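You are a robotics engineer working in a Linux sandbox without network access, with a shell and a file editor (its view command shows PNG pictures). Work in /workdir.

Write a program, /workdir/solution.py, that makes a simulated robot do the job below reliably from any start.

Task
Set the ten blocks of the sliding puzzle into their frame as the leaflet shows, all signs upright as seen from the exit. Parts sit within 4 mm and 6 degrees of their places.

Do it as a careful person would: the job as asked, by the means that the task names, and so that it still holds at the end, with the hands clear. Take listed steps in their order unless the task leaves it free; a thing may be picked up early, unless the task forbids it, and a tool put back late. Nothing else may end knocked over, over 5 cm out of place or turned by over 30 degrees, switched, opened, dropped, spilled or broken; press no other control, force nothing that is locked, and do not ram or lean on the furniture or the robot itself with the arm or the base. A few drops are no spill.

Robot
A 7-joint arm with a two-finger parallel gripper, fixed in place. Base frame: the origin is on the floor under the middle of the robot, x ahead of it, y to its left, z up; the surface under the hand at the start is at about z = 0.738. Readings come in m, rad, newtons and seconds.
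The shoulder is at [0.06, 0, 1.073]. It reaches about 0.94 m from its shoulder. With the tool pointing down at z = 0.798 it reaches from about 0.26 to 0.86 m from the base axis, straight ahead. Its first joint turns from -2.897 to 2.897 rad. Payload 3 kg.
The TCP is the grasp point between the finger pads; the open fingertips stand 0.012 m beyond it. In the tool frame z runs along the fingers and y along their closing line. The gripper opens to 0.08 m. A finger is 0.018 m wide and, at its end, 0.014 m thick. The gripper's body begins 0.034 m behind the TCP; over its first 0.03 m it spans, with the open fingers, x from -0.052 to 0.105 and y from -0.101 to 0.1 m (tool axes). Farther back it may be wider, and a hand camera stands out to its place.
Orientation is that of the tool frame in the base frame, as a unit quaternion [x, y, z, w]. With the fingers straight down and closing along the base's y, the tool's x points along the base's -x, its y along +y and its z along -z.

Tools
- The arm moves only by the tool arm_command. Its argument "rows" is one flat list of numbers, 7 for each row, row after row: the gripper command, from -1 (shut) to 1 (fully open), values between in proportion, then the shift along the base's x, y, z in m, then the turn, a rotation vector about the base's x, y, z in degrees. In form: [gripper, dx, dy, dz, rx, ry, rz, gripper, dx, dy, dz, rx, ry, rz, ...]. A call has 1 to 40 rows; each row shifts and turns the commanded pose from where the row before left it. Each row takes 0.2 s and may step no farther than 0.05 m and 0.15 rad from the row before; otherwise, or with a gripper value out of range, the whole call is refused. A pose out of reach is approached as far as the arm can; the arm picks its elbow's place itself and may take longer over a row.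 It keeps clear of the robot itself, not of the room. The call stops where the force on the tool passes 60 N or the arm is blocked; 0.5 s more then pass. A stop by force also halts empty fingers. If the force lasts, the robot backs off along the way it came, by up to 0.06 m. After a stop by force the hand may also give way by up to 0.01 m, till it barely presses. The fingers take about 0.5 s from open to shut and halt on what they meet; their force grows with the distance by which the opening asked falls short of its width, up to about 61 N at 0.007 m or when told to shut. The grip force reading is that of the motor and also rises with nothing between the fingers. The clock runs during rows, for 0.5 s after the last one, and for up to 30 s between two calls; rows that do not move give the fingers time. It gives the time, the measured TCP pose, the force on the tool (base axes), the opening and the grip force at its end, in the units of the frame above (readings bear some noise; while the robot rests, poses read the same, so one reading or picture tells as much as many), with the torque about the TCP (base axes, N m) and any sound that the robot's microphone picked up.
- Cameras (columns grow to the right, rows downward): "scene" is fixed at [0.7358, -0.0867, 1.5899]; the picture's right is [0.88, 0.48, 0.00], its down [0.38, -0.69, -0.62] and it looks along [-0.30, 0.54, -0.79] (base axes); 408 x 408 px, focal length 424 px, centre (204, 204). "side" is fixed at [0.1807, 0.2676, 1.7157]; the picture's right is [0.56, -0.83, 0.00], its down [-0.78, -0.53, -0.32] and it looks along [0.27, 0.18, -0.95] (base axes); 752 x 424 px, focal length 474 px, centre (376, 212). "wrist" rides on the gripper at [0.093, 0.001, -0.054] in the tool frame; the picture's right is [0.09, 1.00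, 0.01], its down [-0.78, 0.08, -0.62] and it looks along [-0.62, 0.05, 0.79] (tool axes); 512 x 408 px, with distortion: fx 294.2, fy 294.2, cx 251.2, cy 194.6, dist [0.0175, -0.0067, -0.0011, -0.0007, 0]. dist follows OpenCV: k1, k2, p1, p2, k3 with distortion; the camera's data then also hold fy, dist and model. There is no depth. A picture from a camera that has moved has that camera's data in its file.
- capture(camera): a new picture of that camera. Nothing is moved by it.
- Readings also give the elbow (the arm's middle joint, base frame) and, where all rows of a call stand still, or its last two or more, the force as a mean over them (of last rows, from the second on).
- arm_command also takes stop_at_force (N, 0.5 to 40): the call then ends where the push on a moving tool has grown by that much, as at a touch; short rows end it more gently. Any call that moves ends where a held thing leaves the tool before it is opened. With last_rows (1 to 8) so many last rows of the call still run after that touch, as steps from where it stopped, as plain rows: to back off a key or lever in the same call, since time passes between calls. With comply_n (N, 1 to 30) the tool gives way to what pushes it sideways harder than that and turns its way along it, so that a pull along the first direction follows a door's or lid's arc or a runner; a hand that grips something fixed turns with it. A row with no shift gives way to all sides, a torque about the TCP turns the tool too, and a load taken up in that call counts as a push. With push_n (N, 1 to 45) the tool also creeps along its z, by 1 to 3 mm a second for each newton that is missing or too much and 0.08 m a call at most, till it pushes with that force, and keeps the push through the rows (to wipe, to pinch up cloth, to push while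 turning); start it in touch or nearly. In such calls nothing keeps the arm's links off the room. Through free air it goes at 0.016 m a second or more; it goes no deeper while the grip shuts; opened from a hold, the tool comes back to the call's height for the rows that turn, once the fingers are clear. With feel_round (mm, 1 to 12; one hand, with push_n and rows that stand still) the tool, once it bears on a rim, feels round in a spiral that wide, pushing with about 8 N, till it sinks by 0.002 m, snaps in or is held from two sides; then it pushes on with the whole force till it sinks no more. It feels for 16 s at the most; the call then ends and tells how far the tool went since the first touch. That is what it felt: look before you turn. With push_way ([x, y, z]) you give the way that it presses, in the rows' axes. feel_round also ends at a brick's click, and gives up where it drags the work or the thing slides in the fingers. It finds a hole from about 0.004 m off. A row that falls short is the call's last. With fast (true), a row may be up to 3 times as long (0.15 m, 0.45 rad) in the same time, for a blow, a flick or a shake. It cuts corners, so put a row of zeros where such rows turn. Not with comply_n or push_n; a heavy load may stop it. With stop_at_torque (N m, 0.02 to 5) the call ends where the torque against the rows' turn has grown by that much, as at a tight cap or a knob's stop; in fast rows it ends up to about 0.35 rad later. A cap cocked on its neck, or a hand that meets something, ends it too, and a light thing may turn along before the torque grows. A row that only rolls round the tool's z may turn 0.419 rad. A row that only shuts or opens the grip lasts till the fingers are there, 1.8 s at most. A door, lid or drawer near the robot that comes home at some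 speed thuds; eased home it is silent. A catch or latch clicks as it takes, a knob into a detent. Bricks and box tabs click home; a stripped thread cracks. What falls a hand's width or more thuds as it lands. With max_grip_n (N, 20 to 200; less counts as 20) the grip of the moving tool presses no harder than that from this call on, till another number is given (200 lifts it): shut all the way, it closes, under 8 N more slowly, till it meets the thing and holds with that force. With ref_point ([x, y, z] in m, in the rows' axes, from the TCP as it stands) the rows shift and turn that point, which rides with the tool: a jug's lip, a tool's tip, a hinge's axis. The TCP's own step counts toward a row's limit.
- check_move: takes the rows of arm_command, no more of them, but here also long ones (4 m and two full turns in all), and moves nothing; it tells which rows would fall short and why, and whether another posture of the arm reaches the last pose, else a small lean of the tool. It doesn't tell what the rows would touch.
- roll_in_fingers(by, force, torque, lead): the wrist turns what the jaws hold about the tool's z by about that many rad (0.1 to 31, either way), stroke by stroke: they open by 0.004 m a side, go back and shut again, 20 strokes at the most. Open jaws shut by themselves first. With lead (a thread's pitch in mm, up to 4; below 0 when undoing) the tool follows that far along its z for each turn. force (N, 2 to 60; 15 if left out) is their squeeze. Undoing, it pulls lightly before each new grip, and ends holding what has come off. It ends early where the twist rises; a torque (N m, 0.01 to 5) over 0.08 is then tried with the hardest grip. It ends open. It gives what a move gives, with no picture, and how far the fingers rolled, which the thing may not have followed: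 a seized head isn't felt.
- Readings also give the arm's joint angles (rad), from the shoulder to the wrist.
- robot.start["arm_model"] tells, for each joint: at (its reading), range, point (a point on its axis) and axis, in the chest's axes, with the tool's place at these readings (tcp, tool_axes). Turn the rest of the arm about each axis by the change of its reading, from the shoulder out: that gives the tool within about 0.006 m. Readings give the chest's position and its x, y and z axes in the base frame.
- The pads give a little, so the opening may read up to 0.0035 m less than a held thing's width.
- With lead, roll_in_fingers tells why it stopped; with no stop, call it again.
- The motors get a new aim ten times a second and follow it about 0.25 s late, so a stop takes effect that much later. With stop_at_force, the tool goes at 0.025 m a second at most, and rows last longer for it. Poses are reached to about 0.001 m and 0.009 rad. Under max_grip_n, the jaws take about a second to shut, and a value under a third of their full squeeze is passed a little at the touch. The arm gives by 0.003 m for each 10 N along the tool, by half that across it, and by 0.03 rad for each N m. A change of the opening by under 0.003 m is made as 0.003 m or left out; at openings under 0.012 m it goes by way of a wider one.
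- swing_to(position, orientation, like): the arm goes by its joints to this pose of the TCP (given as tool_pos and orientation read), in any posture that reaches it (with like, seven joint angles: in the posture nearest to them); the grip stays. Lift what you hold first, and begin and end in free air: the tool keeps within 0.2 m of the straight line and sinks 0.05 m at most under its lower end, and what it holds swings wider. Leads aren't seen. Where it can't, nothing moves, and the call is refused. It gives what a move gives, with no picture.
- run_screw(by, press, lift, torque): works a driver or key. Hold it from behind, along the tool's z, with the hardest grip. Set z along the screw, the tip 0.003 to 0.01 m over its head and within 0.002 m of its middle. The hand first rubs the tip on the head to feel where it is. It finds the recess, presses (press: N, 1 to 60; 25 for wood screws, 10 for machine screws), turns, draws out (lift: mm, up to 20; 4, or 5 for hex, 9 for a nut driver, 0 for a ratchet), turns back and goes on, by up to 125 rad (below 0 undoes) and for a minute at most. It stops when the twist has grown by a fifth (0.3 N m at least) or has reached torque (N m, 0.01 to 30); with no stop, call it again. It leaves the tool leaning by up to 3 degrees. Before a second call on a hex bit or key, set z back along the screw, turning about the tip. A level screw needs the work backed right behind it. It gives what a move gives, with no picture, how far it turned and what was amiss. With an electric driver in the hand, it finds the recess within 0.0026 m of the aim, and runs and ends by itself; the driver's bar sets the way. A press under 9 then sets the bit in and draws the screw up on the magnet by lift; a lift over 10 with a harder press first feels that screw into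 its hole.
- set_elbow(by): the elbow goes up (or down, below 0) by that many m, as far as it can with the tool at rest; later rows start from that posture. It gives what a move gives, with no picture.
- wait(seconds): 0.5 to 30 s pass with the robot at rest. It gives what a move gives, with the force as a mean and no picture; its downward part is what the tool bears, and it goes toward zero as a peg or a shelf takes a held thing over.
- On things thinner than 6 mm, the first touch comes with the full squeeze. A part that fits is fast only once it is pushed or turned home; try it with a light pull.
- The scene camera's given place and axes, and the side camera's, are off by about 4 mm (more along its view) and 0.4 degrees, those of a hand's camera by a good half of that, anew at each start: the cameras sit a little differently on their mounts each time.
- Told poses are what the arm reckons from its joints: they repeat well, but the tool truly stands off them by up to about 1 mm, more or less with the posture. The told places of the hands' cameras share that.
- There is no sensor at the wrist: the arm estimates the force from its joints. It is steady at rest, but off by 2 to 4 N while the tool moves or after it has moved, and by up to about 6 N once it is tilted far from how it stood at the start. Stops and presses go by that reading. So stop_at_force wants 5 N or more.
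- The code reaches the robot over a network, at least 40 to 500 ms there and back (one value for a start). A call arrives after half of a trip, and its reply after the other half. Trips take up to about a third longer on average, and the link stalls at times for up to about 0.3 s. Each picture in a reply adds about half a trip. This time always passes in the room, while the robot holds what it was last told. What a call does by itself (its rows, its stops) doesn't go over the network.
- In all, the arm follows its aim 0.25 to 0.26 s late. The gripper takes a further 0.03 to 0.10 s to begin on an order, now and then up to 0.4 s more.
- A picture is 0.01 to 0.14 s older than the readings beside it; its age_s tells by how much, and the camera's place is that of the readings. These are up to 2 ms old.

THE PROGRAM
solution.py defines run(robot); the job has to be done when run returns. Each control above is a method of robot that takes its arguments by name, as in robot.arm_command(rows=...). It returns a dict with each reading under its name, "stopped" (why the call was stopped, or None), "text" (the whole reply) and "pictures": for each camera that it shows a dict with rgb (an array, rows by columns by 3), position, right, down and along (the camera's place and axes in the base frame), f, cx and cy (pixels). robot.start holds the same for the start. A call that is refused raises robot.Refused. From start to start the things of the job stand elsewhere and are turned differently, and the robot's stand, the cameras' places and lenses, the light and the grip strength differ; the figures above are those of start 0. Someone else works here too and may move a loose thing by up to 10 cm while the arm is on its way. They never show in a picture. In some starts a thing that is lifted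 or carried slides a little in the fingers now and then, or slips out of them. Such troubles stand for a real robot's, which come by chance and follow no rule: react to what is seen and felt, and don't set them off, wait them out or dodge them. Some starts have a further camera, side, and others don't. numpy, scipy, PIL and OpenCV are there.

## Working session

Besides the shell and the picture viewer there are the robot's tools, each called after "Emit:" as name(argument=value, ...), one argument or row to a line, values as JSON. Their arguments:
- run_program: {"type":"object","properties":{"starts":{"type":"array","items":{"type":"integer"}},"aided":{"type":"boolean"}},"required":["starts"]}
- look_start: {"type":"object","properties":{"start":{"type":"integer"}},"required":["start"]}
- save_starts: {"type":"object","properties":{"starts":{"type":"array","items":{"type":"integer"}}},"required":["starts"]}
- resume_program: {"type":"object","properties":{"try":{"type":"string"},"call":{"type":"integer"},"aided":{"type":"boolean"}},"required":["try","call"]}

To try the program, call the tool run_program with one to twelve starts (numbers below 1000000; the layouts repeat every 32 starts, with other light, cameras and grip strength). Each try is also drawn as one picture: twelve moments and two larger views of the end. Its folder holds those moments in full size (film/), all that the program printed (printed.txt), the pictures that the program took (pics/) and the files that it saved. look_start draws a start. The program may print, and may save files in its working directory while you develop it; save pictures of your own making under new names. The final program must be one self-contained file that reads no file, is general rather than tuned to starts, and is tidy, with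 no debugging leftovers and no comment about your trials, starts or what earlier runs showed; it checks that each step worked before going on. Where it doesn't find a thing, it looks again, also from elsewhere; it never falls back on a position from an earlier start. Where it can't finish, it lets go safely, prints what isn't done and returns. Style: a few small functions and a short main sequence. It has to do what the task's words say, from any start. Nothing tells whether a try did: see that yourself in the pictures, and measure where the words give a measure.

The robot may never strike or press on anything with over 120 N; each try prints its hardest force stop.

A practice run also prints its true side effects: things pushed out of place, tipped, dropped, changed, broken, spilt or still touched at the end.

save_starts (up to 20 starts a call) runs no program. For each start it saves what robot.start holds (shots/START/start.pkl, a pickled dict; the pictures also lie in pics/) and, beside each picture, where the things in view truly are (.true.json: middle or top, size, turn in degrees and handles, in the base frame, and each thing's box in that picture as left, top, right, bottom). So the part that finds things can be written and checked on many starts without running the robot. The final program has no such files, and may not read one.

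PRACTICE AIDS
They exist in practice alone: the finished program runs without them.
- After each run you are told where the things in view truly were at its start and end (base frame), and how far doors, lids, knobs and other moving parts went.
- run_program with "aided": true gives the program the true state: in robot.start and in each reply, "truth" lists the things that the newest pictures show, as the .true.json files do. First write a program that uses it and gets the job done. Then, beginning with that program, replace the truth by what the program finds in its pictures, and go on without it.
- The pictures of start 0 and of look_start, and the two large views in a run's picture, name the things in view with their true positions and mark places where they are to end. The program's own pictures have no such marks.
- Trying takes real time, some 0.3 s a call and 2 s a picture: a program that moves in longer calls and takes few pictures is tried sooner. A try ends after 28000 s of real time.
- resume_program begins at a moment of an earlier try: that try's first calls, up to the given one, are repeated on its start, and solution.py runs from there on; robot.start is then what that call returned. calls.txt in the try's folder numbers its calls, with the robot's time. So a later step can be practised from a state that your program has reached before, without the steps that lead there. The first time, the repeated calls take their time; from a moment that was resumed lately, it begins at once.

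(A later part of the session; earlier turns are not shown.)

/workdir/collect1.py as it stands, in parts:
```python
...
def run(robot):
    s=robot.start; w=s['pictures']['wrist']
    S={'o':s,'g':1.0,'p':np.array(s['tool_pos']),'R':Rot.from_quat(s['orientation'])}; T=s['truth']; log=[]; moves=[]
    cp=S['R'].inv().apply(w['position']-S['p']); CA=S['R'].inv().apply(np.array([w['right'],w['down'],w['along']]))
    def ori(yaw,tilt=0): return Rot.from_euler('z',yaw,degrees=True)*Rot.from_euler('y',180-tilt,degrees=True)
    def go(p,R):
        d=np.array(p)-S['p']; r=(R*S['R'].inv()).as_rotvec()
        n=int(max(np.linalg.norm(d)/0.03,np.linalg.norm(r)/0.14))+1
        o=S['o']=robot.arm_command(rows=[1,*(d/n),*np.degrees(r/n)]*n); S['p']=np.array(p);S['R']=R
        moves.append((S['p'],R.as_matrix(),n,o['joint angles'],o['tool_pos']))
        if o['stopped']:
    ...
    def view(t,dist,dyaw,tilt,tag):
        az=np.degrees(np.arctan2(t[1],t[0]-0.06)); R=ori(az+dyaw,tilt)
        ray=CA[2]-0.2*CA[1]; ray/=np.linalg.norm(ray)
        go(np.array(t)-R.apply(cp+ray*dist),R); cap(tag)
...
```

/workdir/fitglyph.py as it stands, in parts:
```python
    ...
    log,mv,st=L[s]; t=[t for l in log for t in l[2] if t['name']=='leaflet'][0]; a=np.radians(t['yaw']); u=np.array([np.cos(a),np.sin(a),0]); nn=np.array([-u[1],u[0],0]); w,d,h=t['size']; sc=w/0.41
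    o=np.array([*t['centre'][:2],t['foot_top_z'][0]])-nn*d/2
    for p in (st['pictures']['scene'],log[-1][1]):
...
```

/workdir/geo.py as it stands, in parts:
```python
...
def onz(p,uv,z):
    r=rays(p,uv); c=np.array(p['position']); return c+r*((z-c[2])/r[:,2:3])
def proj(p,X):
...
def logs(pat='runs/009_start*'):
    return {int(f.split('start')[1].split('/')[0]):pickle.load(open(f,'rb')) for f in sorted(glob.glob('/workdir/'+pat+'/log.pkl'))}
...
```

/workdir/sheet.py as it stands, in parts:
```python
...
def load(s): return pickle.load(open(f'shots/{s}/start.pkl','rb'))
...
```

View /workdir/v/a.png

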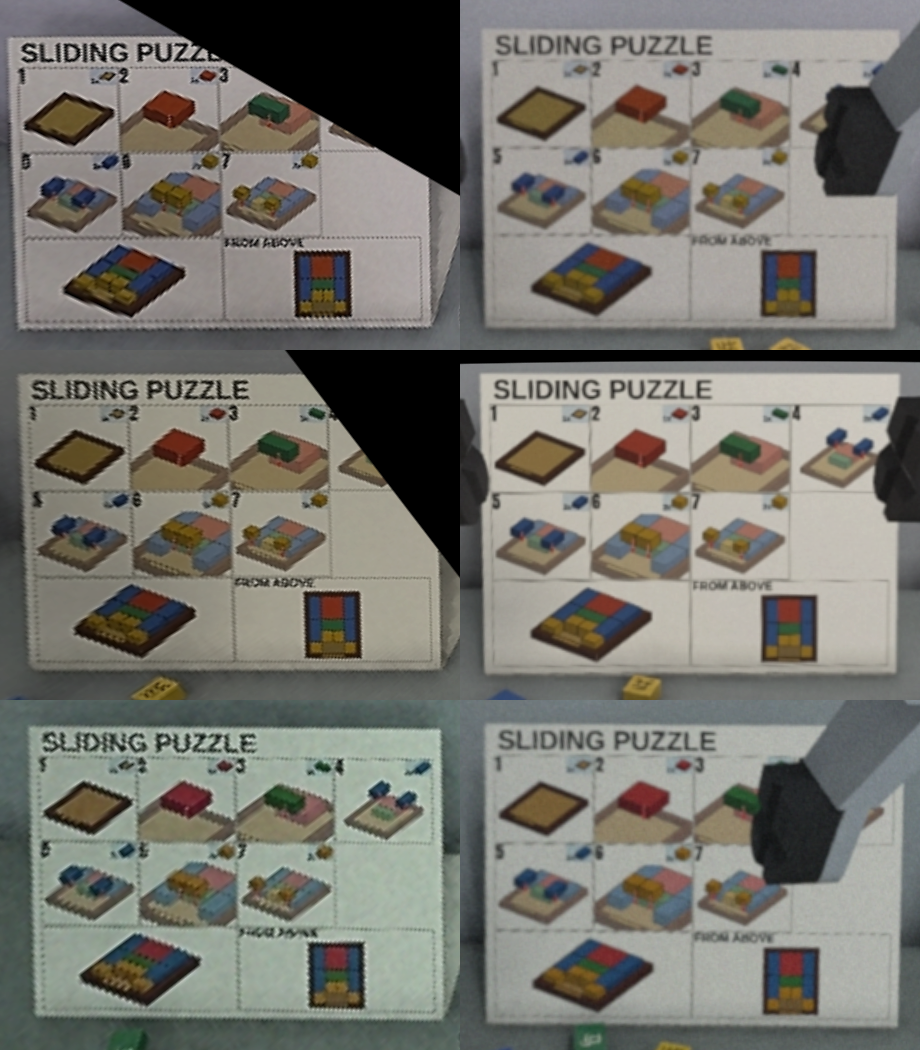

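```bash
cd /workdir && mkdir -p src && python3 - <<'EOF'
import pickle
g=pickle.load(open('glyphs.pkl','rb'))
for k,(w,S) in g.items():
    print(k,round(w,2),'|'.join(' '.join(f'{x:.1f},{y:.1f}' for x,y in s) for s in S))
EOF
cat > src/a_base.py <<'EOF'
"""Set the ten blocks of a sliding puzzle into their frame, as its leaflet shows.

The wrist camera finds the frame and the blocks by their outlines and signs. Each block is taken with a
grip that suits both where it lies and where it goes, measured in the fingers, eased in between its
neighbours and checked. Lengths are in metres and angles in radians, unless a name or comment says otherwise.
"""

import functools
import itertools
from dataclasses import dataclass, replace

import cv2
import numpy as np
from scipy import ndimage
from scipy.optimize import least_squares, minimize
from scipy.spatial.transform import Rotation

MM = 0.001
DEG = np.pi / 180

# The puzzle at scale 1. Seen from the exit, x runs to the right and y away; a sign's top is at +y.
PITCH = 29 * MM
FLOOR = 10 * MM
RIM = 18 * MM
RAIL = 12 * MM
BLOCK_HEIGHT = 20 * MM
BEVEL = 1.0 * MM
LABEL_HALF = 29.6 * MM
HALF = {
    "frame": np.array([70.5, 85.0, 9.0]) * MM,
    "red": np.array([28.7, 28.7, 10.0]) * MM,
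    "green": np.array([28.7, 14.2, 10.0]) * MM,
    "blue": np.array([14.2, 28.7, 10.0]) * MM,
    "yellow": np.array([14.2, 14.2, 10.0]) * MM,
}
COUNT = {"red": 1, "green": 1, "blue": 4, "yellow": 4}

# The leaflet's places in the order of its steps: kind of block, then x and y in cells from the frame's middle.
SLOTS = [
    ("red", 0, 1.5),
    ("green", 0, 0),
    ("blue", -1.5, 1.5), ("blue", 1.5, 1.5),
    ("blue", -1.5, -0.5), ("blue", 1.5, -0.5),
    ("yellow", -0.5, -1), ("yellow", 0.5, -1),
    ("yellow", -1.5, -2), ("yellow", 1.5, -2),
]

#SIGNS#

# Typical colours, relative to the grey of the room.
COLOURS = {
    "grey": (1.0, 1.0, 1.0), "red": (1.1, 0.40, 0.38), "green": (0.47, 0.8, 0.54), "blue": (0.47, 0.70, 1.1),
    "yellow": (1.35, 1.04, 0.42), "floor": (1.25, 1.0, 0.69), "frame": (0.6, 0.39, 0.32), "dish": (0.27, 0.53, 0.6),
}


# ---------------------------------------------------------------- geometry

def pose(position=(0, 0, 0), turn=(0, 0, 0)):
    """The 4 x 4 matrix of a position and a rotation vector."""
    matrix = np.eye(4)
    matrix[:3, :3] = cv2.Rodrigues(np.array(turn, float))[0]
    matrix[:3, 3] = position
    return matrix


def level_pose(x, y, z, yaw):
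    return pose((x, y, z), (0, 0, yaw))


def shifted(matrix, shift):
    return pose(shift) @ matrix


def apply(matrix, points):
    return np.asarray(points) @ matrix[:3, :3].T + matrix[:3, 3]


def unapply(matrix, points):
    return (np.asarray(points) - matrix[:3, 3]) @ matrix[:3, :3]


def yaw_of(matrix):
    return np.arctan2(matrix[1, 0] - matrix[0, 1], matrix[0, 0] + matrix[1, 1])


def turn_between(start, end):
    """The rotation vector, in base axes, from one pose to another."""
    return Rotation.from_matrix(end[:3, :3] @ start[:3, :3].T).as_rotvec()


def wrap(angle):
    return (angle + np.pi) % (2 * np.pi) - np.pi


def norm(vectors):
    return np.linalg.norm(vectors, axis=-1)


def unit(vectors):
    return vectors / (norm(vectors)[..., None] + 1e-12)


def lattice(*axes):
    """All combinations of the given coordinates, one to a row."""
    return np.stack(np.meshgrid(*axes, indexing="ij"), -1).reshape(-1, len(axes)).astype(float)


def box_corners(box):
    return apply(box[0], lattice((-1, 1), (-1, 1), (-1, 1)) * box[1])


def box_distance(box, points):
    """Signed distance from points to a box, given as (pose, half sizes)."""
    over = np.abs(unapply(box[0], points)) - box[1]
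    return norm(np.maximum(over, 0)) + np.minimum(over.max(-1), 0)


def screened(eye, points, boxes, margin):
    """Which points have one of the boxes between them and the eye."""
    hidden = np.zeros(len(points), bool)
    for matrix, half in boxes:
        origin = unapply(matrix, eye)
        way = unapply(matrix, points) - origin + 1e-12
        near, far = (-half - margin - origin) / way, (half + margin - origin) / way
        enter, leave = np.minimum(near, far).max(1), np.maximum(near, far).min(1)
        hidden |= (enter < leave) & (enter < 1) & (leave > 0)
    return hidden


@dataclass(eq=False)
class Body:
    """The frame or a block, with the pose of its middle and how well it matched the pictures."""
    kind: str
    pose: np.ndarray
    scale: float = 1.0
    outline_match: float = 0.0
    sign_match: float = 0.0
    spread: float = 1.0

    @property
    def centre(self):
        return self.pose[:3, 3]

    @property
    def box(self):
        return self.pose, HALF[self.kind] * self.scale

    def world(self, points):
        return apply(self.pose, np.asarray(points) * self.scale)

    def local(self, points):
        return unapply(self.pose, points) / self.scale

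    def changed(self, change):
        """A copy that is shifted and turned in its own axes and rescaled by the seven numbers."""
        return replace(self, pose=self.pose @ pose(change[:3], change[3:6]), scale=self.scale * (1 + change[6]))

    def solids(self):
        """The boxes that the body is made of."""
        if self.kind != "frame":
            return [self.box]
        x, y, z = HALF["frame"]
        parts = [((0, 0, FLOOR / 2 - z), (x, y, FLOOR / 2))]
        for side in (-1, 1):
            parts.append(((side * (x - RAIL / 2), 0, 0), (RAIL / 2, y, z)))
            parts.append(((0, side * (y - RAIL / 2), 0), (x, RAIL / 2, z)))
        return [(self.pose @ pose(np.multiply(at, self.scale)), np.multiply(half, self.scale)) for at, half in parts]


def finger_boxes(opening):
    """The two fingers in the tool frame: a tip and a thicker shank each."""
    boxes = []
    for side in (-1, 1):
        boxes.append((pose((0, side * (opening / 2 + 0.007), 0.003)), np.array([0.009, 0.007, 0.009])))
        boxes.append((pose((0, side * (opening / 2 + 0.014), -0.022)), np.array([0.0105, 0.013, 0.016])))
    return boxes

EOF
cat > src/b_vision.py <<'EOF'

# ---------------------------------------------------------------- pictures

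def grey_of(rgb):
    """The colour that the grey room has in a picture."""
    pixels = cv2.blur(rgb.astype(np.float32), (5, 5)).reshape(-1, 3)
    pixels = pixels[(np.ptp(pixels, axis=1) < 0.3 * pixels.max(1)) & (pixels.max(1) > 35)]
    if len(pixels) == 0:
        return np.full(3, 100.0, np.float32)
    return np.median(pixels / pixels.mean(1, keepdims=True), 0) * np.median(pixels.mean(1))


def tint(colours):
    """Colour without its brightness; it fades towards grey in the dark."""
    colours = np.asarray(colours, np.float32)
    mean = colours.mean(-1, keepdims=True)
    return (colours - mean) / (mean + 0.05)


class View:
    """A white-balanced picture with its camera and the boxes of the hand that hide part of it."""

    def __init__(self, picture, grey, colours, mount=np.eye(4), hand=()):
        self.rgb = picture["rgb"].astype(np.float32) / np.float32(grey)
        self.bright = self.rgb.mean(-1)
        self.colours, self.hand = colours, list(hand)
        axes = np.array([picture["right"], picture["down"], picture["along"]]).T
        self.told = pose(picture["position"], Rotation.from_matrix(axes).as_rotvec())
        self.pose = self.told @ mount
        self.focal = np.array([picture["f"], picture.get("fy", picture["f"])])
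        self.middle = np.array([picture["cx"], picture["cy"]]) - 0.5
        self.dist = np.array(picture.get("dist", np.zeros(5)), float)
        self.size = np.array(self.bright.shape[::-1])

    @property
    def eye(self):
        return self.pose[:3, 3]

    def pixel_size(self, point):
        return max(unapply(self.pose, point)[2], 0.02) / self.focal[0]

    def distort(self, flat):
        k1, k2, p1, p2, k3 = self.dist
        x, y = flat[..., 0], flat[..., 1]
        r2 = np.minimum(x * x + y * y, 2.0)
        gain = 1 + r2 * (k1 + r2 * (k2 + r2 * k3))
        return np.stack([x * gain + 2 * p1 * x * y + p2 * (r2 + 2 * x * x),
                         y * gain + 2 * p2 * x * y + p1 * (r2 + 2 * y * y)], -1)

    def project(self, points, camera=None):
        local = unapply(self.pose if camera is None else camera, points)
        flat = np.clip(local[..., :2] / np.maximum(local[..., 2:], 1e-4), -5, 5)
        return self.distort(flat) * self.focal + self.middle

    def rays(self, pixels):
        seen = (np.asarray(pixels, float) - self.middle) / self.focal
        flat = seen
        for _ in range(3):
            flat = flat + seen - self.distort(flat)
        return np.concatenate([flat, np.ones_like(flat[..., :1])], -1) @ self.pose[:3, :3].T

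    def on_plane(self, pixels, point, normal=(0, 0, 1)):
        rays = self.rays(pixels)
        return self.eye + rays * (np.dot(np.subtract(point, self.eye), normal) / (rays @ normal + 1e-12))[..., None]

    def inside(self, pixels, border=2):
        return ((pixels >= border) & (pixels <= self.size - 1 - border)).all(-1)

    def shows(self, points, boxes=(), margin=1.5 * MM):
        """Which points are in the picture and hidden neither by the hand nor by the boxes."""
        return self.inside(self.project(points), 4) & ~screened(self.eye, points, [*self.hand, *boxes], margin)

    def outline_mask(self, boxes):
        mask = np.zeros(self.bright.shape, np.uint8)
        for box in boxes:
            corners = box_corners(box)
            if unapply(self.pose, corners)[:, 2].min() > 0.005:
                cv2.fillConvexPoly(mask, cv2.convexHull(np.rint(self.project(corners)).astype(np.int32)), 1)
        return mask > 0

    def labels(self):
        """For each pixel, the index of the colour that explains it best in some light or shade."""
        smooth = cv2.GaussianBlur(self.rgb, (0, 0), 0.8)
        misses = []
        for name, colour in self.colours.items():
            colour = np.float32(colour)
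            shade = np.clip(smooth @ colour / (colour @ colour), *((0, 9) if name == "grey" else (0.25, 1.7)))
            misses.append(((smooth - shade[..., None] * colour) ** 2).sum(-1))
        return np.argmin(misses, 0)

    @functools.cached_property
    def masks(self):
        labels = self.labels()
        return {name: np.float32(labels == index) for index, name in enumerate(self.colours)}


def sample(image, pixels, outside=0.0):
    """Interpolate an image at an array of pixel positions of any shape."""
    flat = np.float32(pixels).reshape(-1, 2)
    padded = np.concatenate([flat, np.zeros((512 - len(flat) % 512, 2), np.float32)]).reshape(-1, 512, 2)
    values = cv2.remap(image, padded, None, cv2.INTER_LINEAR, borderValue=(outside,) * 3)
    return values.reshape(-1, *image.shape[2:])[:len(flat)].reshape(*np.shape(pixels)[:-1], *image.shape[2:])


def square_grid(reach, step):
    """A square of points round the origin of a plane; the first index runs along x."""
    count = int(round(reach / step))
    line = np.arange(-count, count + 1) * step
    return lattice(line, line, [0]).reshape(len(line), len(line), 3)


def peak_of(scores):
    return np.unravel_index(np.argmax(scores), scores.shape)


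# ---------------------------------------------------------------- measuring a body

@dataclass
class Marks:
    """Points of a body, each seen somewhere on a line in the picture that has the given normal."""
    view: View
    points: np.ndarray
    pixels: np.ndarray
    normals: np.ndarray
    weights: np.ndarray

    def misses(self, body, camera=None):
        return ((self.view.project(body.world(self.points), camera) - self.pixels) * self.normals).sum(-1)


def box_outline(half, eye, middle=np.zeros(3)):
    """The edges (start, end, outward normal) that bound a bevelled box as the eye sees it."""
    edges = []
    for axis in range(3):
        along = np.eye(3)[axis]
        for signs in itertools.product((-1, 1), repeat=2):
            side = np.insert(signs, axis, 0)
            corner = middle + side * (half - BEVEL)
            if np.sum(side * (eye - corner) > BEVEL) == 1:
                normal = unit(np.cross(along, corner - eye))
                normal *= np.sign(normal @ side)
                reach = along * (half[axis] - 2 * MM)
                edges.append((corner + BEVEL * normal - reach, corner + BEVEL * normal + reach, normal))
    return edges


def frame_inner_edges(eye):
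    """The edges where the frame's dark wood borders on its floor and on the exit label."""
    half = HALF["frame"]
    edges = []
    for axis, side in itertools.product((0, 1), (-1, 1)):
        inward, along = -side * np.eye(3)[axis], np.eye(3)[1 - axis]
        face = -inward * (half[axis] - RAIL)
        reach = along * (half[1 - axis] - RAIL - 6 * MM)
        if (eye - face) @ inward > 0:
            middle, normal = face + (0, 0, FLOOR - half[2]), inward
        else:
            corner = face - BEVEL * inward + (0, 0, half[2] - BEVEL)
            normal = unit(np.cross(along, corner - eye))
            normal *= np.sign(normal @ inward)
            middle = corner + BEVEL * normal
        edges.append((middle - reach, middle + reach, normal))
    for side in (-1, 1):
        middle = np.array([side * LABEL_HALF, RAIL / 2 - half[1], half[2]])
        edges.append((middle - (0, 3 * MM, 0), middle + (0, 3 * MM, 0), np.array([-side, 0.0, 0.0])))
    return edges


def edge_stations(view, body, boxes):
    """Points along the body's visible edges, with their pixels and outward normals in the picture."""
    eye = body.local(view.eye)
    edges = box_outline(HALF[body.kind], eye) + (frame_inner_edges(eye) if body.kind == "frame" else [])
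    rows = [np.zeros((0, 9))]
    for start, end, normal in edges:
        count = int(np.clip(norm(np.subtract(*view.project(body.world([start, end])))) / 4, 2, 60))
        rows.append(np.c_[np.linspace(start, end, count), np.tile([*unit(end - start), *normal], (count, 1))])
    rows = np.concatenate(rows)
    points, alongs, outs = np.split(rows[view.shows(body.world(rows[:, :3]), boxes)], 3, axis=1)
    pixels = view.project(body.world(points))
    normals = unit(view.project(body.world(points + MM * alongs)) - pixels)[:, ::-1] * (1, -1)
    outward = ((view.project(body.world(points + MM * outs)) - pixels) * normals).sum(-1)
    return points, pixels, normals * np.sign(outward)[:, None]


def edge_offsets(profiles, offsets, colour, reach):
    """Where along each colour profile the given colour ends, and how distinct that step is."""
    unlike = np.minimum(norm(tint(profiles) - tint(colour)), 0.7)
    blur = 2 * max(1.0, reach / 6)
    steps = ndimage.gaussian_filter1d(unlike, blur, axis=1, order=1, mode="nearest") * blur * 2.5
    rough = np.argmax(steps * (1 - 0.5 * (offsets / reach) ** 2) * (np.abs(offsets) <= reach), axis=1)
    rows = np.arange(len(profiles))[:, None]
    inner = profiles[rows, rough[:, None] - np.arange(3, 7)].mean(1)
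    outer = unit(profiles[rows, rough[:, None] + np.arange(3, 7)].mean(1))
    # Across the background's colour, the shadows on it have no say in where the edge is.
    across = unit(inner - (inner * outer).sum(-1, keepdims=True) * outer)
    slope = -ndimage.gaussian_filter1d((profiles * across[:, None]).sum(-1), 1.0, axis=1, order=1)
    near = rough[:, None] + np.arange(-4, 5)
    shares = np.maximum(slope[rows, near], 0) ** 3 + 1e-15
    return (shares * offsets[near]).sum(1) / shares.sum(1), steps[rows[:, 0], rough]


def edge_marks(view, body, boxes, reach):
    """Look for the body's outline within a distance of where it is expected."""
    points, pixels, normals = edge_stations(view, body, boxes)
    reach = float(np.clip(reach / view.pixel_size(body.centre), 2, 24))
    offsets = np.arange(-int(2 * reach) - 8, int(2 * reach) + 9) / 2
    lines = pixels[:, None] + offsets[:, None] * normals[:, None]
    aside = normals[:, None, ::-1] * (1, -1)
    profiles = np.mean([sample(view.rgb, np.clip(lines + k * aside, 0, view.size - 1)) for k in range(-2, 3)], 0)
    found, strength = edge_offsets(profiles, offsets, view.colours[body.kind], reach)
    return Marks(view, points, pixels + found[:, None] * normals, normals, np.clip((strength - 0.04) / 0.08, 0, 1))


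@functools.cache
def sign_image(kind):
    """The sign's ink, ten pixels to the millimetre, the first index along y."""
    width, strokes = SIGNS[kind]
    image = np.zeros((2404, 2404), np.uint8)
    for stroke in strokes.split("|"):
        points = np.array([point.split(",") for point in stroke.split()], float)
        cv2.polylines(image, [np.rint(points * 40 + 1201.5).astype(np.int32)], False, 255, round(width * 40))
    image = cv2.resize(np.float32(image) / 255, (601, 601), interpolation=cv2.INTER_AREA)
    return -image if kind == "yellow" else image


@functools.cache
def blurred_sign(kind, tenths):
    return cv2.GaussianBlur(sign_image(kind), (0, 0), max(tenths, 1))


def sign_at(kind, points, blur):
    """How much brighter than the block's paint its sign is at points of its top."""
    return sample(blurred_sign(kind, min(round(blur * 1e4), 20)), points[..., :2] * 1e4 + 300)


def sign_reach(kind):
    return (22 if kind == "red" else 11.5) * MM


def sign_marks(view, block, boxes, reach):
    """Match the block's sign near where it is expected. Gives marks and the correlation, or None if unseen."""
    top, up = block.world((0, 0, BLOCK_HEIGHT / 2)), block.pose[:3, 2]
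    area = block.world(lattice((-1, 0, 1), (-1, 0, 1), [0]) * sign_reach(block.kind) + (0, 0, BLOCK_HEIGHT / 2))
    if unit(view.eye - top) @ up < 0.25 or view.shows(area, boxes, 0).mean() < 0.7:
        return None
    corners = view.project(area)
    low = np.maximum(corners.min(0), 0).astype(int)
    high = np.minimum(corners.max(0) + 1, view.size).astype(int)
    pixels = np.stack(np.meshgrid(np.arange(low[0], high[0]), np.arange(low[1], high[1])), -1).astype(float)
    spots = view.on_plane(pixels, top, up)
    points = block.local(spots)
    used = (np.abs(points[..., :2]) < sign_reach(block.kind)).all(-1)
    used &= view.shows(spots.reshape(-1, 3), boxes, 0.5 * MM).reshape(used.shape)
    if used.sum() < 60 or min(used.shape) < 5:
        return None
    size = view.pixel_size(top)
    ink = cv2.GaussianBlur(sign_at(block.kind, points, 0.5 * size), (0, 0), 0.6)
    pad = int(np.clip(reach / size, 1, 20))
    window = np.pad(view.bright, pad, "edge")[low[1]:high[1] + 2 * pad, low[0]:high[0] + 2 * pad]
    scores = cv2.matchTemplate(window, ink, cv2.TM_CCOEFF_NORMED, mask=np.float32(used))
    scores = np.nan_to_num(scores, posinf=0, neginf=0)
    shift = np.array(peak_of(scores)[::-1]) - pad
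    slopes = np.stack(np.gradient(ink)[::-1], -1)[used]
    seen, expected, pixels = sample(view.bright, pixels[used] + shift), ink[used], pixels[used] + shift
    terms = np.c_[expected, np.ones(len(seen)), pixels - pixels.mean(0)]
    lighting = np.linalg.lstsq(terms, seen, rcond=None)[0]
    steep = norm(slopes) > 0.35 * norm(slopes).max()
    slide = np.clip((terms @ lighting - seen)[steep] / max(lighting[0], 0.02) / norm(slopes[steep]), -1.5, 1.5)
    normals = unit(slopes[steep])
    weights = norm(slopes[steep]) ** 2
    weights *= min(len(weights) / 2, 80) / (weights.sum() + 1e-9) * (scores.max() > 0.5)
    return Marks(view, points[used][steep], pixels[steep] + slide[:, None] * normals, normals, weights), scores.max()


def best_change(body, marks, freedom, change, softness):
    """Robust least squares for the change of a body, which is expected to be within `freedom`."""
    free = np.flatnonzero(freedom)
    weights = np.concatenate([mark.weights for mark in marks])

    def misses(trial):
        moved = body.changed(trial)
        return np.concatenate([mark.misses(moved) for mark in marks])

    start = misses(change)
    slopes = np.array([(misses(change + 1e-5 * np.eye(7)[index]) - start) / 1e-5 for index in free]).T
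    prior, step = np.diag(freedom[free] ** -2.0), np.zeros(len(free))
    for width in np.geomspace(3 * softness, softness, 6):
        trust = weights / (1 + ((start + slopes @ step) / width) ** 2) ** 2
        normal = slopes.T @ (trust[:, None] * slopes) + prior
        step = np.linalg.solve(normal, -slopes.T @ (trust * start) - prior @ change[free])
    return change + np.eye(7)[free].T @ step, np.sqrt(np.linalg.eigvalsh(np.linalg.inv(normal)[:2, :2]).max())


def freedom(shift=0.01, height=0.0, lean=0.0, yaw=0.2, scale=0.0):
    return np.array([shift, shift, height, lean, lean, yaw, scale])


def fit(body, views, free, boxes=(), reaches=(4, 2, 1, 1)):
    """Refine a body's pose in the views, searching within the given reaches (mm) in turn."""
    change, moved = np.zeros(7), body
    for reach in reaches:
        edges = [edge_marks(view, moved, boxes, reach * MM) for view in views]
        signs = [sign_marks(view, moved, boxes, reach * MM) for view in views if body.kind != "frame"]
        signs = [sign for sign in signs if sign]
        softness = max(1.5, 0.6 * reach * MM / min(view.pixel_size(body.centre) for view in views))
        change, spread = best_change(body, edges + [sign[0] for sign in signs], free, change, softness)
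        moved = body.changed(change)
    hits = np.concatenate([(np.abs(mark.misses(moved)) < 1.5) & (mark.weights > 0) for mark in edges])
    sign_match = max((sign[1] for sign in signs), default=0.0)
    return replace(moved, outline_match=hits.sum() / max(len(hits), 8), sign_match=sign_match, spread=spread)


def calibrate_mount(sightings, frame, table):
    """Solve for the wrist camera's true place on its bracket, and for the frame, from several sightings."""
    marks = [edge_marks(view, seen, boxes, MM) for view, seen, boxes in sightings]
    marks = [replace(mark, weights=mark.weights * (np.abs(mark.misses(sighting[1])) < 1.5))
             for mark, sighting in zip(marks, sightings)]
    units = np.array([2.5 * MM] * 3 + [0.25 * DEG] * 3 + [0.02, 0.02, 0.02, 0.1, 0.1])

    def unpack(numbers):
        numbers = numbers * units
        return pose(numbers[:3], numbers[3:6]), frame.changed([*numbers[6:9], 0, 0, *numbers[9:]])

    def residuals(numbers):
        mount, body = unpack(numbers)
        seen = [0.25 * np.sqrt(mark.weights) * mark.misses(body, mark.view.told @ mount) for mark in marks]
        return np.concatenate([*seen, numbers, [(body.world((0, 0, FLOOR - RIM / 2))[2] - table) / (0.1 * MM)]])

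    mount, body = unpack(least_squares(residuals, np.zeros(11)).x)
    worst = max(np.average(np.abs(mark.misses(body, mark.view.told @ mount)), weights=mark.weights + 1e-9)
                for mark in marks)
    return mount, body, worst


# ---------------------------------------------------------------- finding things

def frame_pattern(grid, yaw):
    """Weights over a grid for the frame's rails, for the inside, and for a band round the outside."""
    over = (np.abs(unapply(level_pose(0, 0, 0, yaw), grid))[..., :2] - HALF["frame"][:2]).max(-1)
    zones = (over < 0) & (over > -RAIL), over < -RAIL - 8 * MM, (over > 10 * MM) & (over < 22 * MM)
    return [np.float32(zone / zone.sum()) for zone in zones]


def search_frame(view, middle, reach, table, scale):
    """The likeliest place of the frame near a point, with its exit at either end, and a score up to 1."""
    step = 3 * MM * scale
    ground = square_grid(reach + 0.12, step) + (*middle[:2], table + 0.9 * RIM * scale)
    pixels = view.project(ground)
    wood = sample(view.masks["frame"], pixels)
    filling = sample(view.masks["floor"] + 0.8 * sum(view.masks[kind] for kind in COUNT), pixels)
    best = (-1.0, None, None)
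    for yaw in np.arange(0, np.pi, 5 * DEG):
        rails, inside, outside = frame_pattern(square_grid(0.135, 3 * MM), yaw)
        rim = cv2.filter2D(wood, -1, rails - inside - outside / 2, borderType=cv2.BORDER_CONSTANT)
        core = cv2.filter2D(filling, -1, inside - outside / 2, borderType=cv2.BORDER_CONSTANT)
        scores = np.sqrt(np.maximum(rim, 0) * np.maximum(core, 0)) * (norm(ground[..., :2] - middle[:2]) < reach)
        if scores.max() > best[0]:
            best = (scores.max(), ground[peak_of(scores)], yaw)
    score, (x, y, _), yaw = best
    return Body("frame", level_pose(x, y, table + scale * RIM / 2, yaw), scale), score


def exit_evidence(view, frame, boxes):
    """Above 0 if the bright label is at the end of the frame that is taken for its exit, below 0 if opposite."""
    evidence = 0.0
    for end in (-1, 1):
        spots = [frame.world(lattice(np.r_[xs, -xs] * MM, [end * (HALF["frame"][1] - RAIL / 2)], [RIM / 2]))
                 for xs in (np.arange(14, 26), np.arange(36, 56))]
        label, rail = [sample(view.bright, view.project(points[view.shows(points, boxes)])) for points in spots]
        if min(len(label), len(rail)) >= 8:
            evidence -= end * np.clip(np.median(label) / (np.median(rail) + 0.02) - 1.6, -0.6, 0.6)
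    return evidence


def search_sign(view, kind, plane, reach, scale, yaws):
    """The best match of a block's sign near the origin of a plane. Gives the correlation and the block."""
    step = sign_reach(kind) / 14
    ground = square_grid(sign_reach(kind) + reach, step)
    seen = sample(cv2.GaussianBlur(view.bright, (0, 0), max(0.3, 0.4 * step / view.pixel_size(plane[:3, 3]))),
                  view.project(apply(plane, ground * scale)))
    grid = square_grid(sign_reach(kind), step)
    disc = np.float32(norm(grid) < 1.08 * sign_reach(kind))
    blur = np.hypot(0.5 * step, 0.7 * view.pixel_size(plane[:3, 3]))
    best = (-1.0, None)
    for yaw in yaws:
        ink = sign_at(kind, unapply(level_pose(0, 0, 0, yaw), grid), blur)
        scores = np.nan_to_num(cv2.matchTemplate(seen, ink, cv2.TM_CCOEFF_NORMED, mask=disc), posinf=0, neginf=0)
        if scores.max() > best[0]:
            x, y, _ = ground[tuple(np.add(peak_of(scores), len(grid) // 2))] * scale
            best = (scores.max(), Body(kind, plane @ level_pose(x, y, -scale * BLOCK_HEIGHT / 2, yaw), scale))
    return best


def colour_spots(view, kind, height, scale, known):
    """Points of a level plane that show a patch of a block's colour which the known boxes do not explain."""
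    step = 2 * MM
    mask = view.masks[kind] * ~ndimage.binary_dilation(view.outline_mask(known), iterations=2)
    pixels = np.argwhere(ndimage.binary_opening(mask))[:, ::-1]
    spots = view.on_plane(pixels, (0, 0, height))
    spots = spots[(norm(spots - view.eye) < 0.6) & (view.rays(pixels)[:, 2] < 0)]
    if len(spots) == 0:
        return []
    lines = [np.arange(low - 0.03, high + 0.03, step) for low, high in zip(spots.min(0)[:2], spots.max(0)[:2])]
    ground = lattice(*lines, [height]).reshape(len(lines[0]), -1, 3)
    radius = HALF[kind][:2].min() * scale
    patch = cv2.morphologyEx(sample(mask, view.project(ground)), cv2.MORPH_CLOSE, np.ones((7, 7)))
    cover = cv2.GaussianBlur(patch, (0, 0), 0.7 * radius / step)
    found = []
    while cover.max() > 0.33 and len(found) < 12:
        found.append(ground[peak_of(cover)])
        cover[norm(ground - found[-1]) < 1.5 * radius] = 0
    return found

EOF
cat > build.py <<'EOF'
import glob,pickle,textwrap
g=pickle.load(open('/workdir/glyphs.pkl','rb'))
t='# The signs: stroke width and the strokes\' points, in mm from the middle of the block\'s top.\nSIGNS = {\n'
for k in ('red','green','blue','yellow'):
    w,S=g[k]; parts=[' '.join(f'{x+0:.1f},{y+0:.1f}'.replace('-0.0','0.0') for x,y in s) for s in S]
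    head=f'    "{k}": ({w:.2f}, '; lines=['']
    for i,p in enumerate(parts):
        p+='' if i==len(parts)-1 else ' | '
        if len(head)+len(lines[-1])+len(p)>115: lines.append('')
        lines[-1]+=p
    t+=head+('\n'+' '*len(head)).join(f'"{l}"' for l in lines)+'),\n'
t+='}'
src=''.join(open(f).read() for f in sorted(glob.glob('/workdir/src/[a-y]_*.py'))).replace('#SIGNS#',t)
open('/workdir/sol.py','w').write(src.rstrip()+'\n')
EOF
python3 build.py
cat > t_frame.py <<'EOF'
import time, numpy as np, pickle
from geo import logs
from sol import *
np.set_printoptions(suppress=True,precision=2,linewidth=200)
CAL={}
for s,(log,mv,st) in logs().items():
    T=st['truth']; F=[t for t in T if 'frame' in t['name']][0]; z=F['foot_top_z'][0]; sc=(F['size'][0]+F['size'][1])/0.311
    grey=grey_of(log[0][1]['rgb'])
    def mk(l,mount=np.eye(4)):
        o=l[3]; tool=pose(o['tool_pos'],Rotation.from_quat(o['orientation']).as_rotvec())
        return View(l[1],grey,dict(COLOURS),mount,[(tool@m,h) for m,h in finger_boxes(o['gripper_width'])])
    boxes=[Body(t['name'].split()[1],level_pose(*t['centre'],t['yaw']*DEG),sc).box for t in T if 'block' in t['name']]
    t0=time.time()
    v=mk(log[0]); fr,score=search_frame(v,np.array(F['centre'])+.05,0.35,0.738,1.0)
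    fr=fit(fr,[v],freedom(height=.01,scale=.05),boxes,(8,4,2,1))
    ev=exit_evidence(v,fr,boxes)
    if ev<0: fr=fr.changed([0,0,0,0,0,np.pi,0])
    print(s,round(score,2),round(ev,2),(fr.centre-F['centre'])*1000,yaw_of(fr.pose)/DEG-F['yaw'],fr.scale/sc,fr.outline_match,time.time()-t0)
    S=[]
    for l in log[4:9]:
        v=mk(l); f=fit(fr,[v],freedom(height=.01,lean=.005),boxes,(8,4,2,1)); S.append((v,f,boxes))
    m,b,w=calibrate_mount(S,fr,z+0.01*sc)
    print('   match',np.array([x[1].outline_match for x in S]),'mount',m[:3,3]*1000,turn_between(np.eye(4),m)/DEG,'err',(b.centre-F['centre'])*1000,round(b.scale/sc,4),round(w,2))
    R=[]
    for l in log[4:9]:
        f=fit(b,[mk(l,m)],freedom(height=.002),boxes); R.append([*((f.centre-b.centre)*1000),(yaw_of(f.pose)-yaw_of(b.pose))/DEG])
    print('   ',np.array(R).T.round(2).tolist())
    CAL[s]=(m,b.pose,b.scale,grey)
pickle.dump(CAL,open('cal.pkl','wb'))
EOF
python3 t_frame.py
```

```text
red 3.12 -15.4,12.2 -15.3,-4.4|-8.4,17.3 -8.3,-1.7 -10.0,-11.0 -14.0,-17.0|-1.3,-11.0 -1.5,10.1 15.5,10.2 15.5,-9.9 11.7,-10.5|7.0,17.4 7.2,-17.3
blue 1.46 -4.7,8.8 -4.7,-8.7|-8.2,5.8 -6.2,3.4|-8.4,-3.9 -5.2,-1.0|3.1,8.5 -1.8,4.8|2.0,7.3 8.0,7.0 4.3,3.0 -1.7,0.6|1.2,4.6 2.8,3.0|-2.4,-1.3 8.5,-1.2|5.9,1.3 5.9,-8.4 3.0,-8.6|-0.5,-3.4 1.5,-6.0
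yellow 1.36 6.0,8.4 -4.8,7.4 -4.8,-2.7|-4.5,3.2 7.3,3.2|3.6,3.0 3.6,-2.7|-8.4,-2.9 8.5,-2.9|-2.8,-5.2 -7.8,-8.4|2.9,-5.1 7.7,-8.2
green 1.51 -6.4,8.0 5.3,7.9 4.5,0.5|-4.5,5.0 -5.0,0.2 8.0,0.1 7.1,-6.2 6.1,-8.0 2.6,-8.0|-8.0,-3.7 3.9,-3.8
0 0.79 -1.2 [ 0.47  1.45 -0.46] -0.5084059118231288 0.9818025111732779 0.8709677419354839 0.4313657283782959
   match [0.87 0.72 0.75 0.9  0.93] mount [ 0.83  0.37 -0.98] [ 0.09 -0.08 -0.  ] err [-0.45  0.35  0.01] 0.9837 0.49
    [[0.07, 0.04, -0.0, 0.04, -0.04], [0.15, 0.17, -0.32, 0.21, -0.19], [0.16, -0.02, -0.29, -0.19, 0.29], [-0.04, 0.08, 0.06, 0.01, 0.11]]
10 0.76 -1.2 [-0.53 -0.38 -5.54] 0.3751351373089662 1.009037947093675 0.8040201005025126 0.4330308437347412
   match [0.65 0.79 0.63 0.81 0.95] mount [-0.46  2.87  1.48] [-0.15 -0.1   0.02] err [-0.01 -0.7  -0.43] 1.0072 0.54
    [[-0.17, -0.21, 0.31, 0.14, -0.29], [0.17, -0.2, -0.02, -0.02, 0.2], [-0.53, -0.63, 0.19, 0.14, 0.56], [-0.03, -0.04, -0.01, 0.14, 0.1]]
13 0.82 -1.2 [ 0.57 -2.21  4.92] -0.3445990938912189 0.9702942759330488 0.7559808612440191 0.4200928211212158
   match [0.66 0.7  0.61 0.8  0.92] mount [ 0.94  0.82 -1.96] [-0.08 -0.07 -0.  ] err [ 1.05 -0.12 -0.05] 0.989 0.4
    [[-0.12, -0.07, 0.16, 0.07, -0.08], [0.04, 0.02, -0.02, 0.04, 0.05], [-0.13, -0.17, -0.35, 0.09, 0.62], [0.01, 0.01, -0.05, 0.05, -0.07]]
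19 0.77 -1.2 [-1.24  1.78 -4.02] 0.3817248992885851 1.0032309728079414 0.7914691943127962 0.4366004467010498
   match [0.83 0.66 0.75 0.82 0.97] mount [-1.41  0.67  0.31] [ 0.02 -0.1  -0.06] err [ 0.08 -0.31 -0.34] 1.0006 0.38
    [[0.01, 0.05, -0.15, -0.31, 0.13], [0.22, 0.07, -0.02, -0.3, 0.11], [-0.4, 0.06, -0.1, 0.18, 0.25], [-0.05, -0.03, 0.01, -0.01, 0.04]]
3 0.76 -1.2 [0.4  0.76 2.95] -0.010814963482992823 0.9827570055301788 0.7803468208092486 0.4388606548309326
   match [0.79 0.76 0.74 0.77 0.84] mount [-0.24 -2.3  -1.39] [-0.24  0.04  0.  ] err [-0.21  0.8  -0.3 ] 0.9997 0.41
    [[-0.11, -0.12, 0.08, 0.14, -0.03], [-0.23, -0.02, 0.14, -0.14, 0.18], [-0.19, -0.32, 0.0, 0.09, 0.26], [-0.0, 0.02, 0.02, 0.03, 0.06]]
4 0.85 -1.2 [-3.1   2.2  -4.94] 0.017046582372259422 1.002153687036939 0.8888888888888888 0.43036866188049316
   match [0.82 0.78 0.65 0.86 0.92] mount [-0.89  1.09 -3.28] [-0.32 -0.06 -0.07] err [-0.54  0.02 -0.29] 1.0087 0.59
    [[-0.18, 0.26, -0.1, -0.14, 0.04], [-0.06, -0.15, 0.29, -0.22, -0.03], [-0.54, 0.08, -0.31, 0.06, 0.73], [0.01, 0.08, -0.05, 0.07, 0.04]]
6 0.61 1.2 [  8.54   1.17 -10.27] 0.09695188044001668 1.0203985731213472 0.9364161849710982 0.43673062324523926
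   match [0.9  0.89 0.82 0.86 0.6 ] mount [-0.19 -3.65  0.55] [-0.12 -0.19 -0.01] err [ 0.38 -0.04  0.32] 0.9879 1.61
    [[-0.19, 0.06, -0.16, -0.64, -1.36], [-0.16, 0.54, -0.03, -0.31, 0.2], [0.71, 0.51, 0.03, 0.53, 0.73], [-0.1, -0.08, -0.04, -0.1, -0.07]]
7 0.89 -1.2 [0.08 0.35 7.3 ] -0.49760057027025795 0.9718403391200258 0.7681818181818182 0.4148414134979248
   match [0.75 0.68 0.73 0.8  0.9 ] mount [ 1.64 -1.23 -1.46] [-0.01 -0.02 -0.01] err [-0.21  0.88  0.33] 0.9942 0.43
    [[0.26, -0.31, 0.17, -0.17, 0.1], [0.11, -0.04, -0.03, -0.12, 0.13], [-0.08, -0.19, -0.0, 0.04, 0.17], [-0.13, 0.09, -0.1, 0.0, 0.05]]
```

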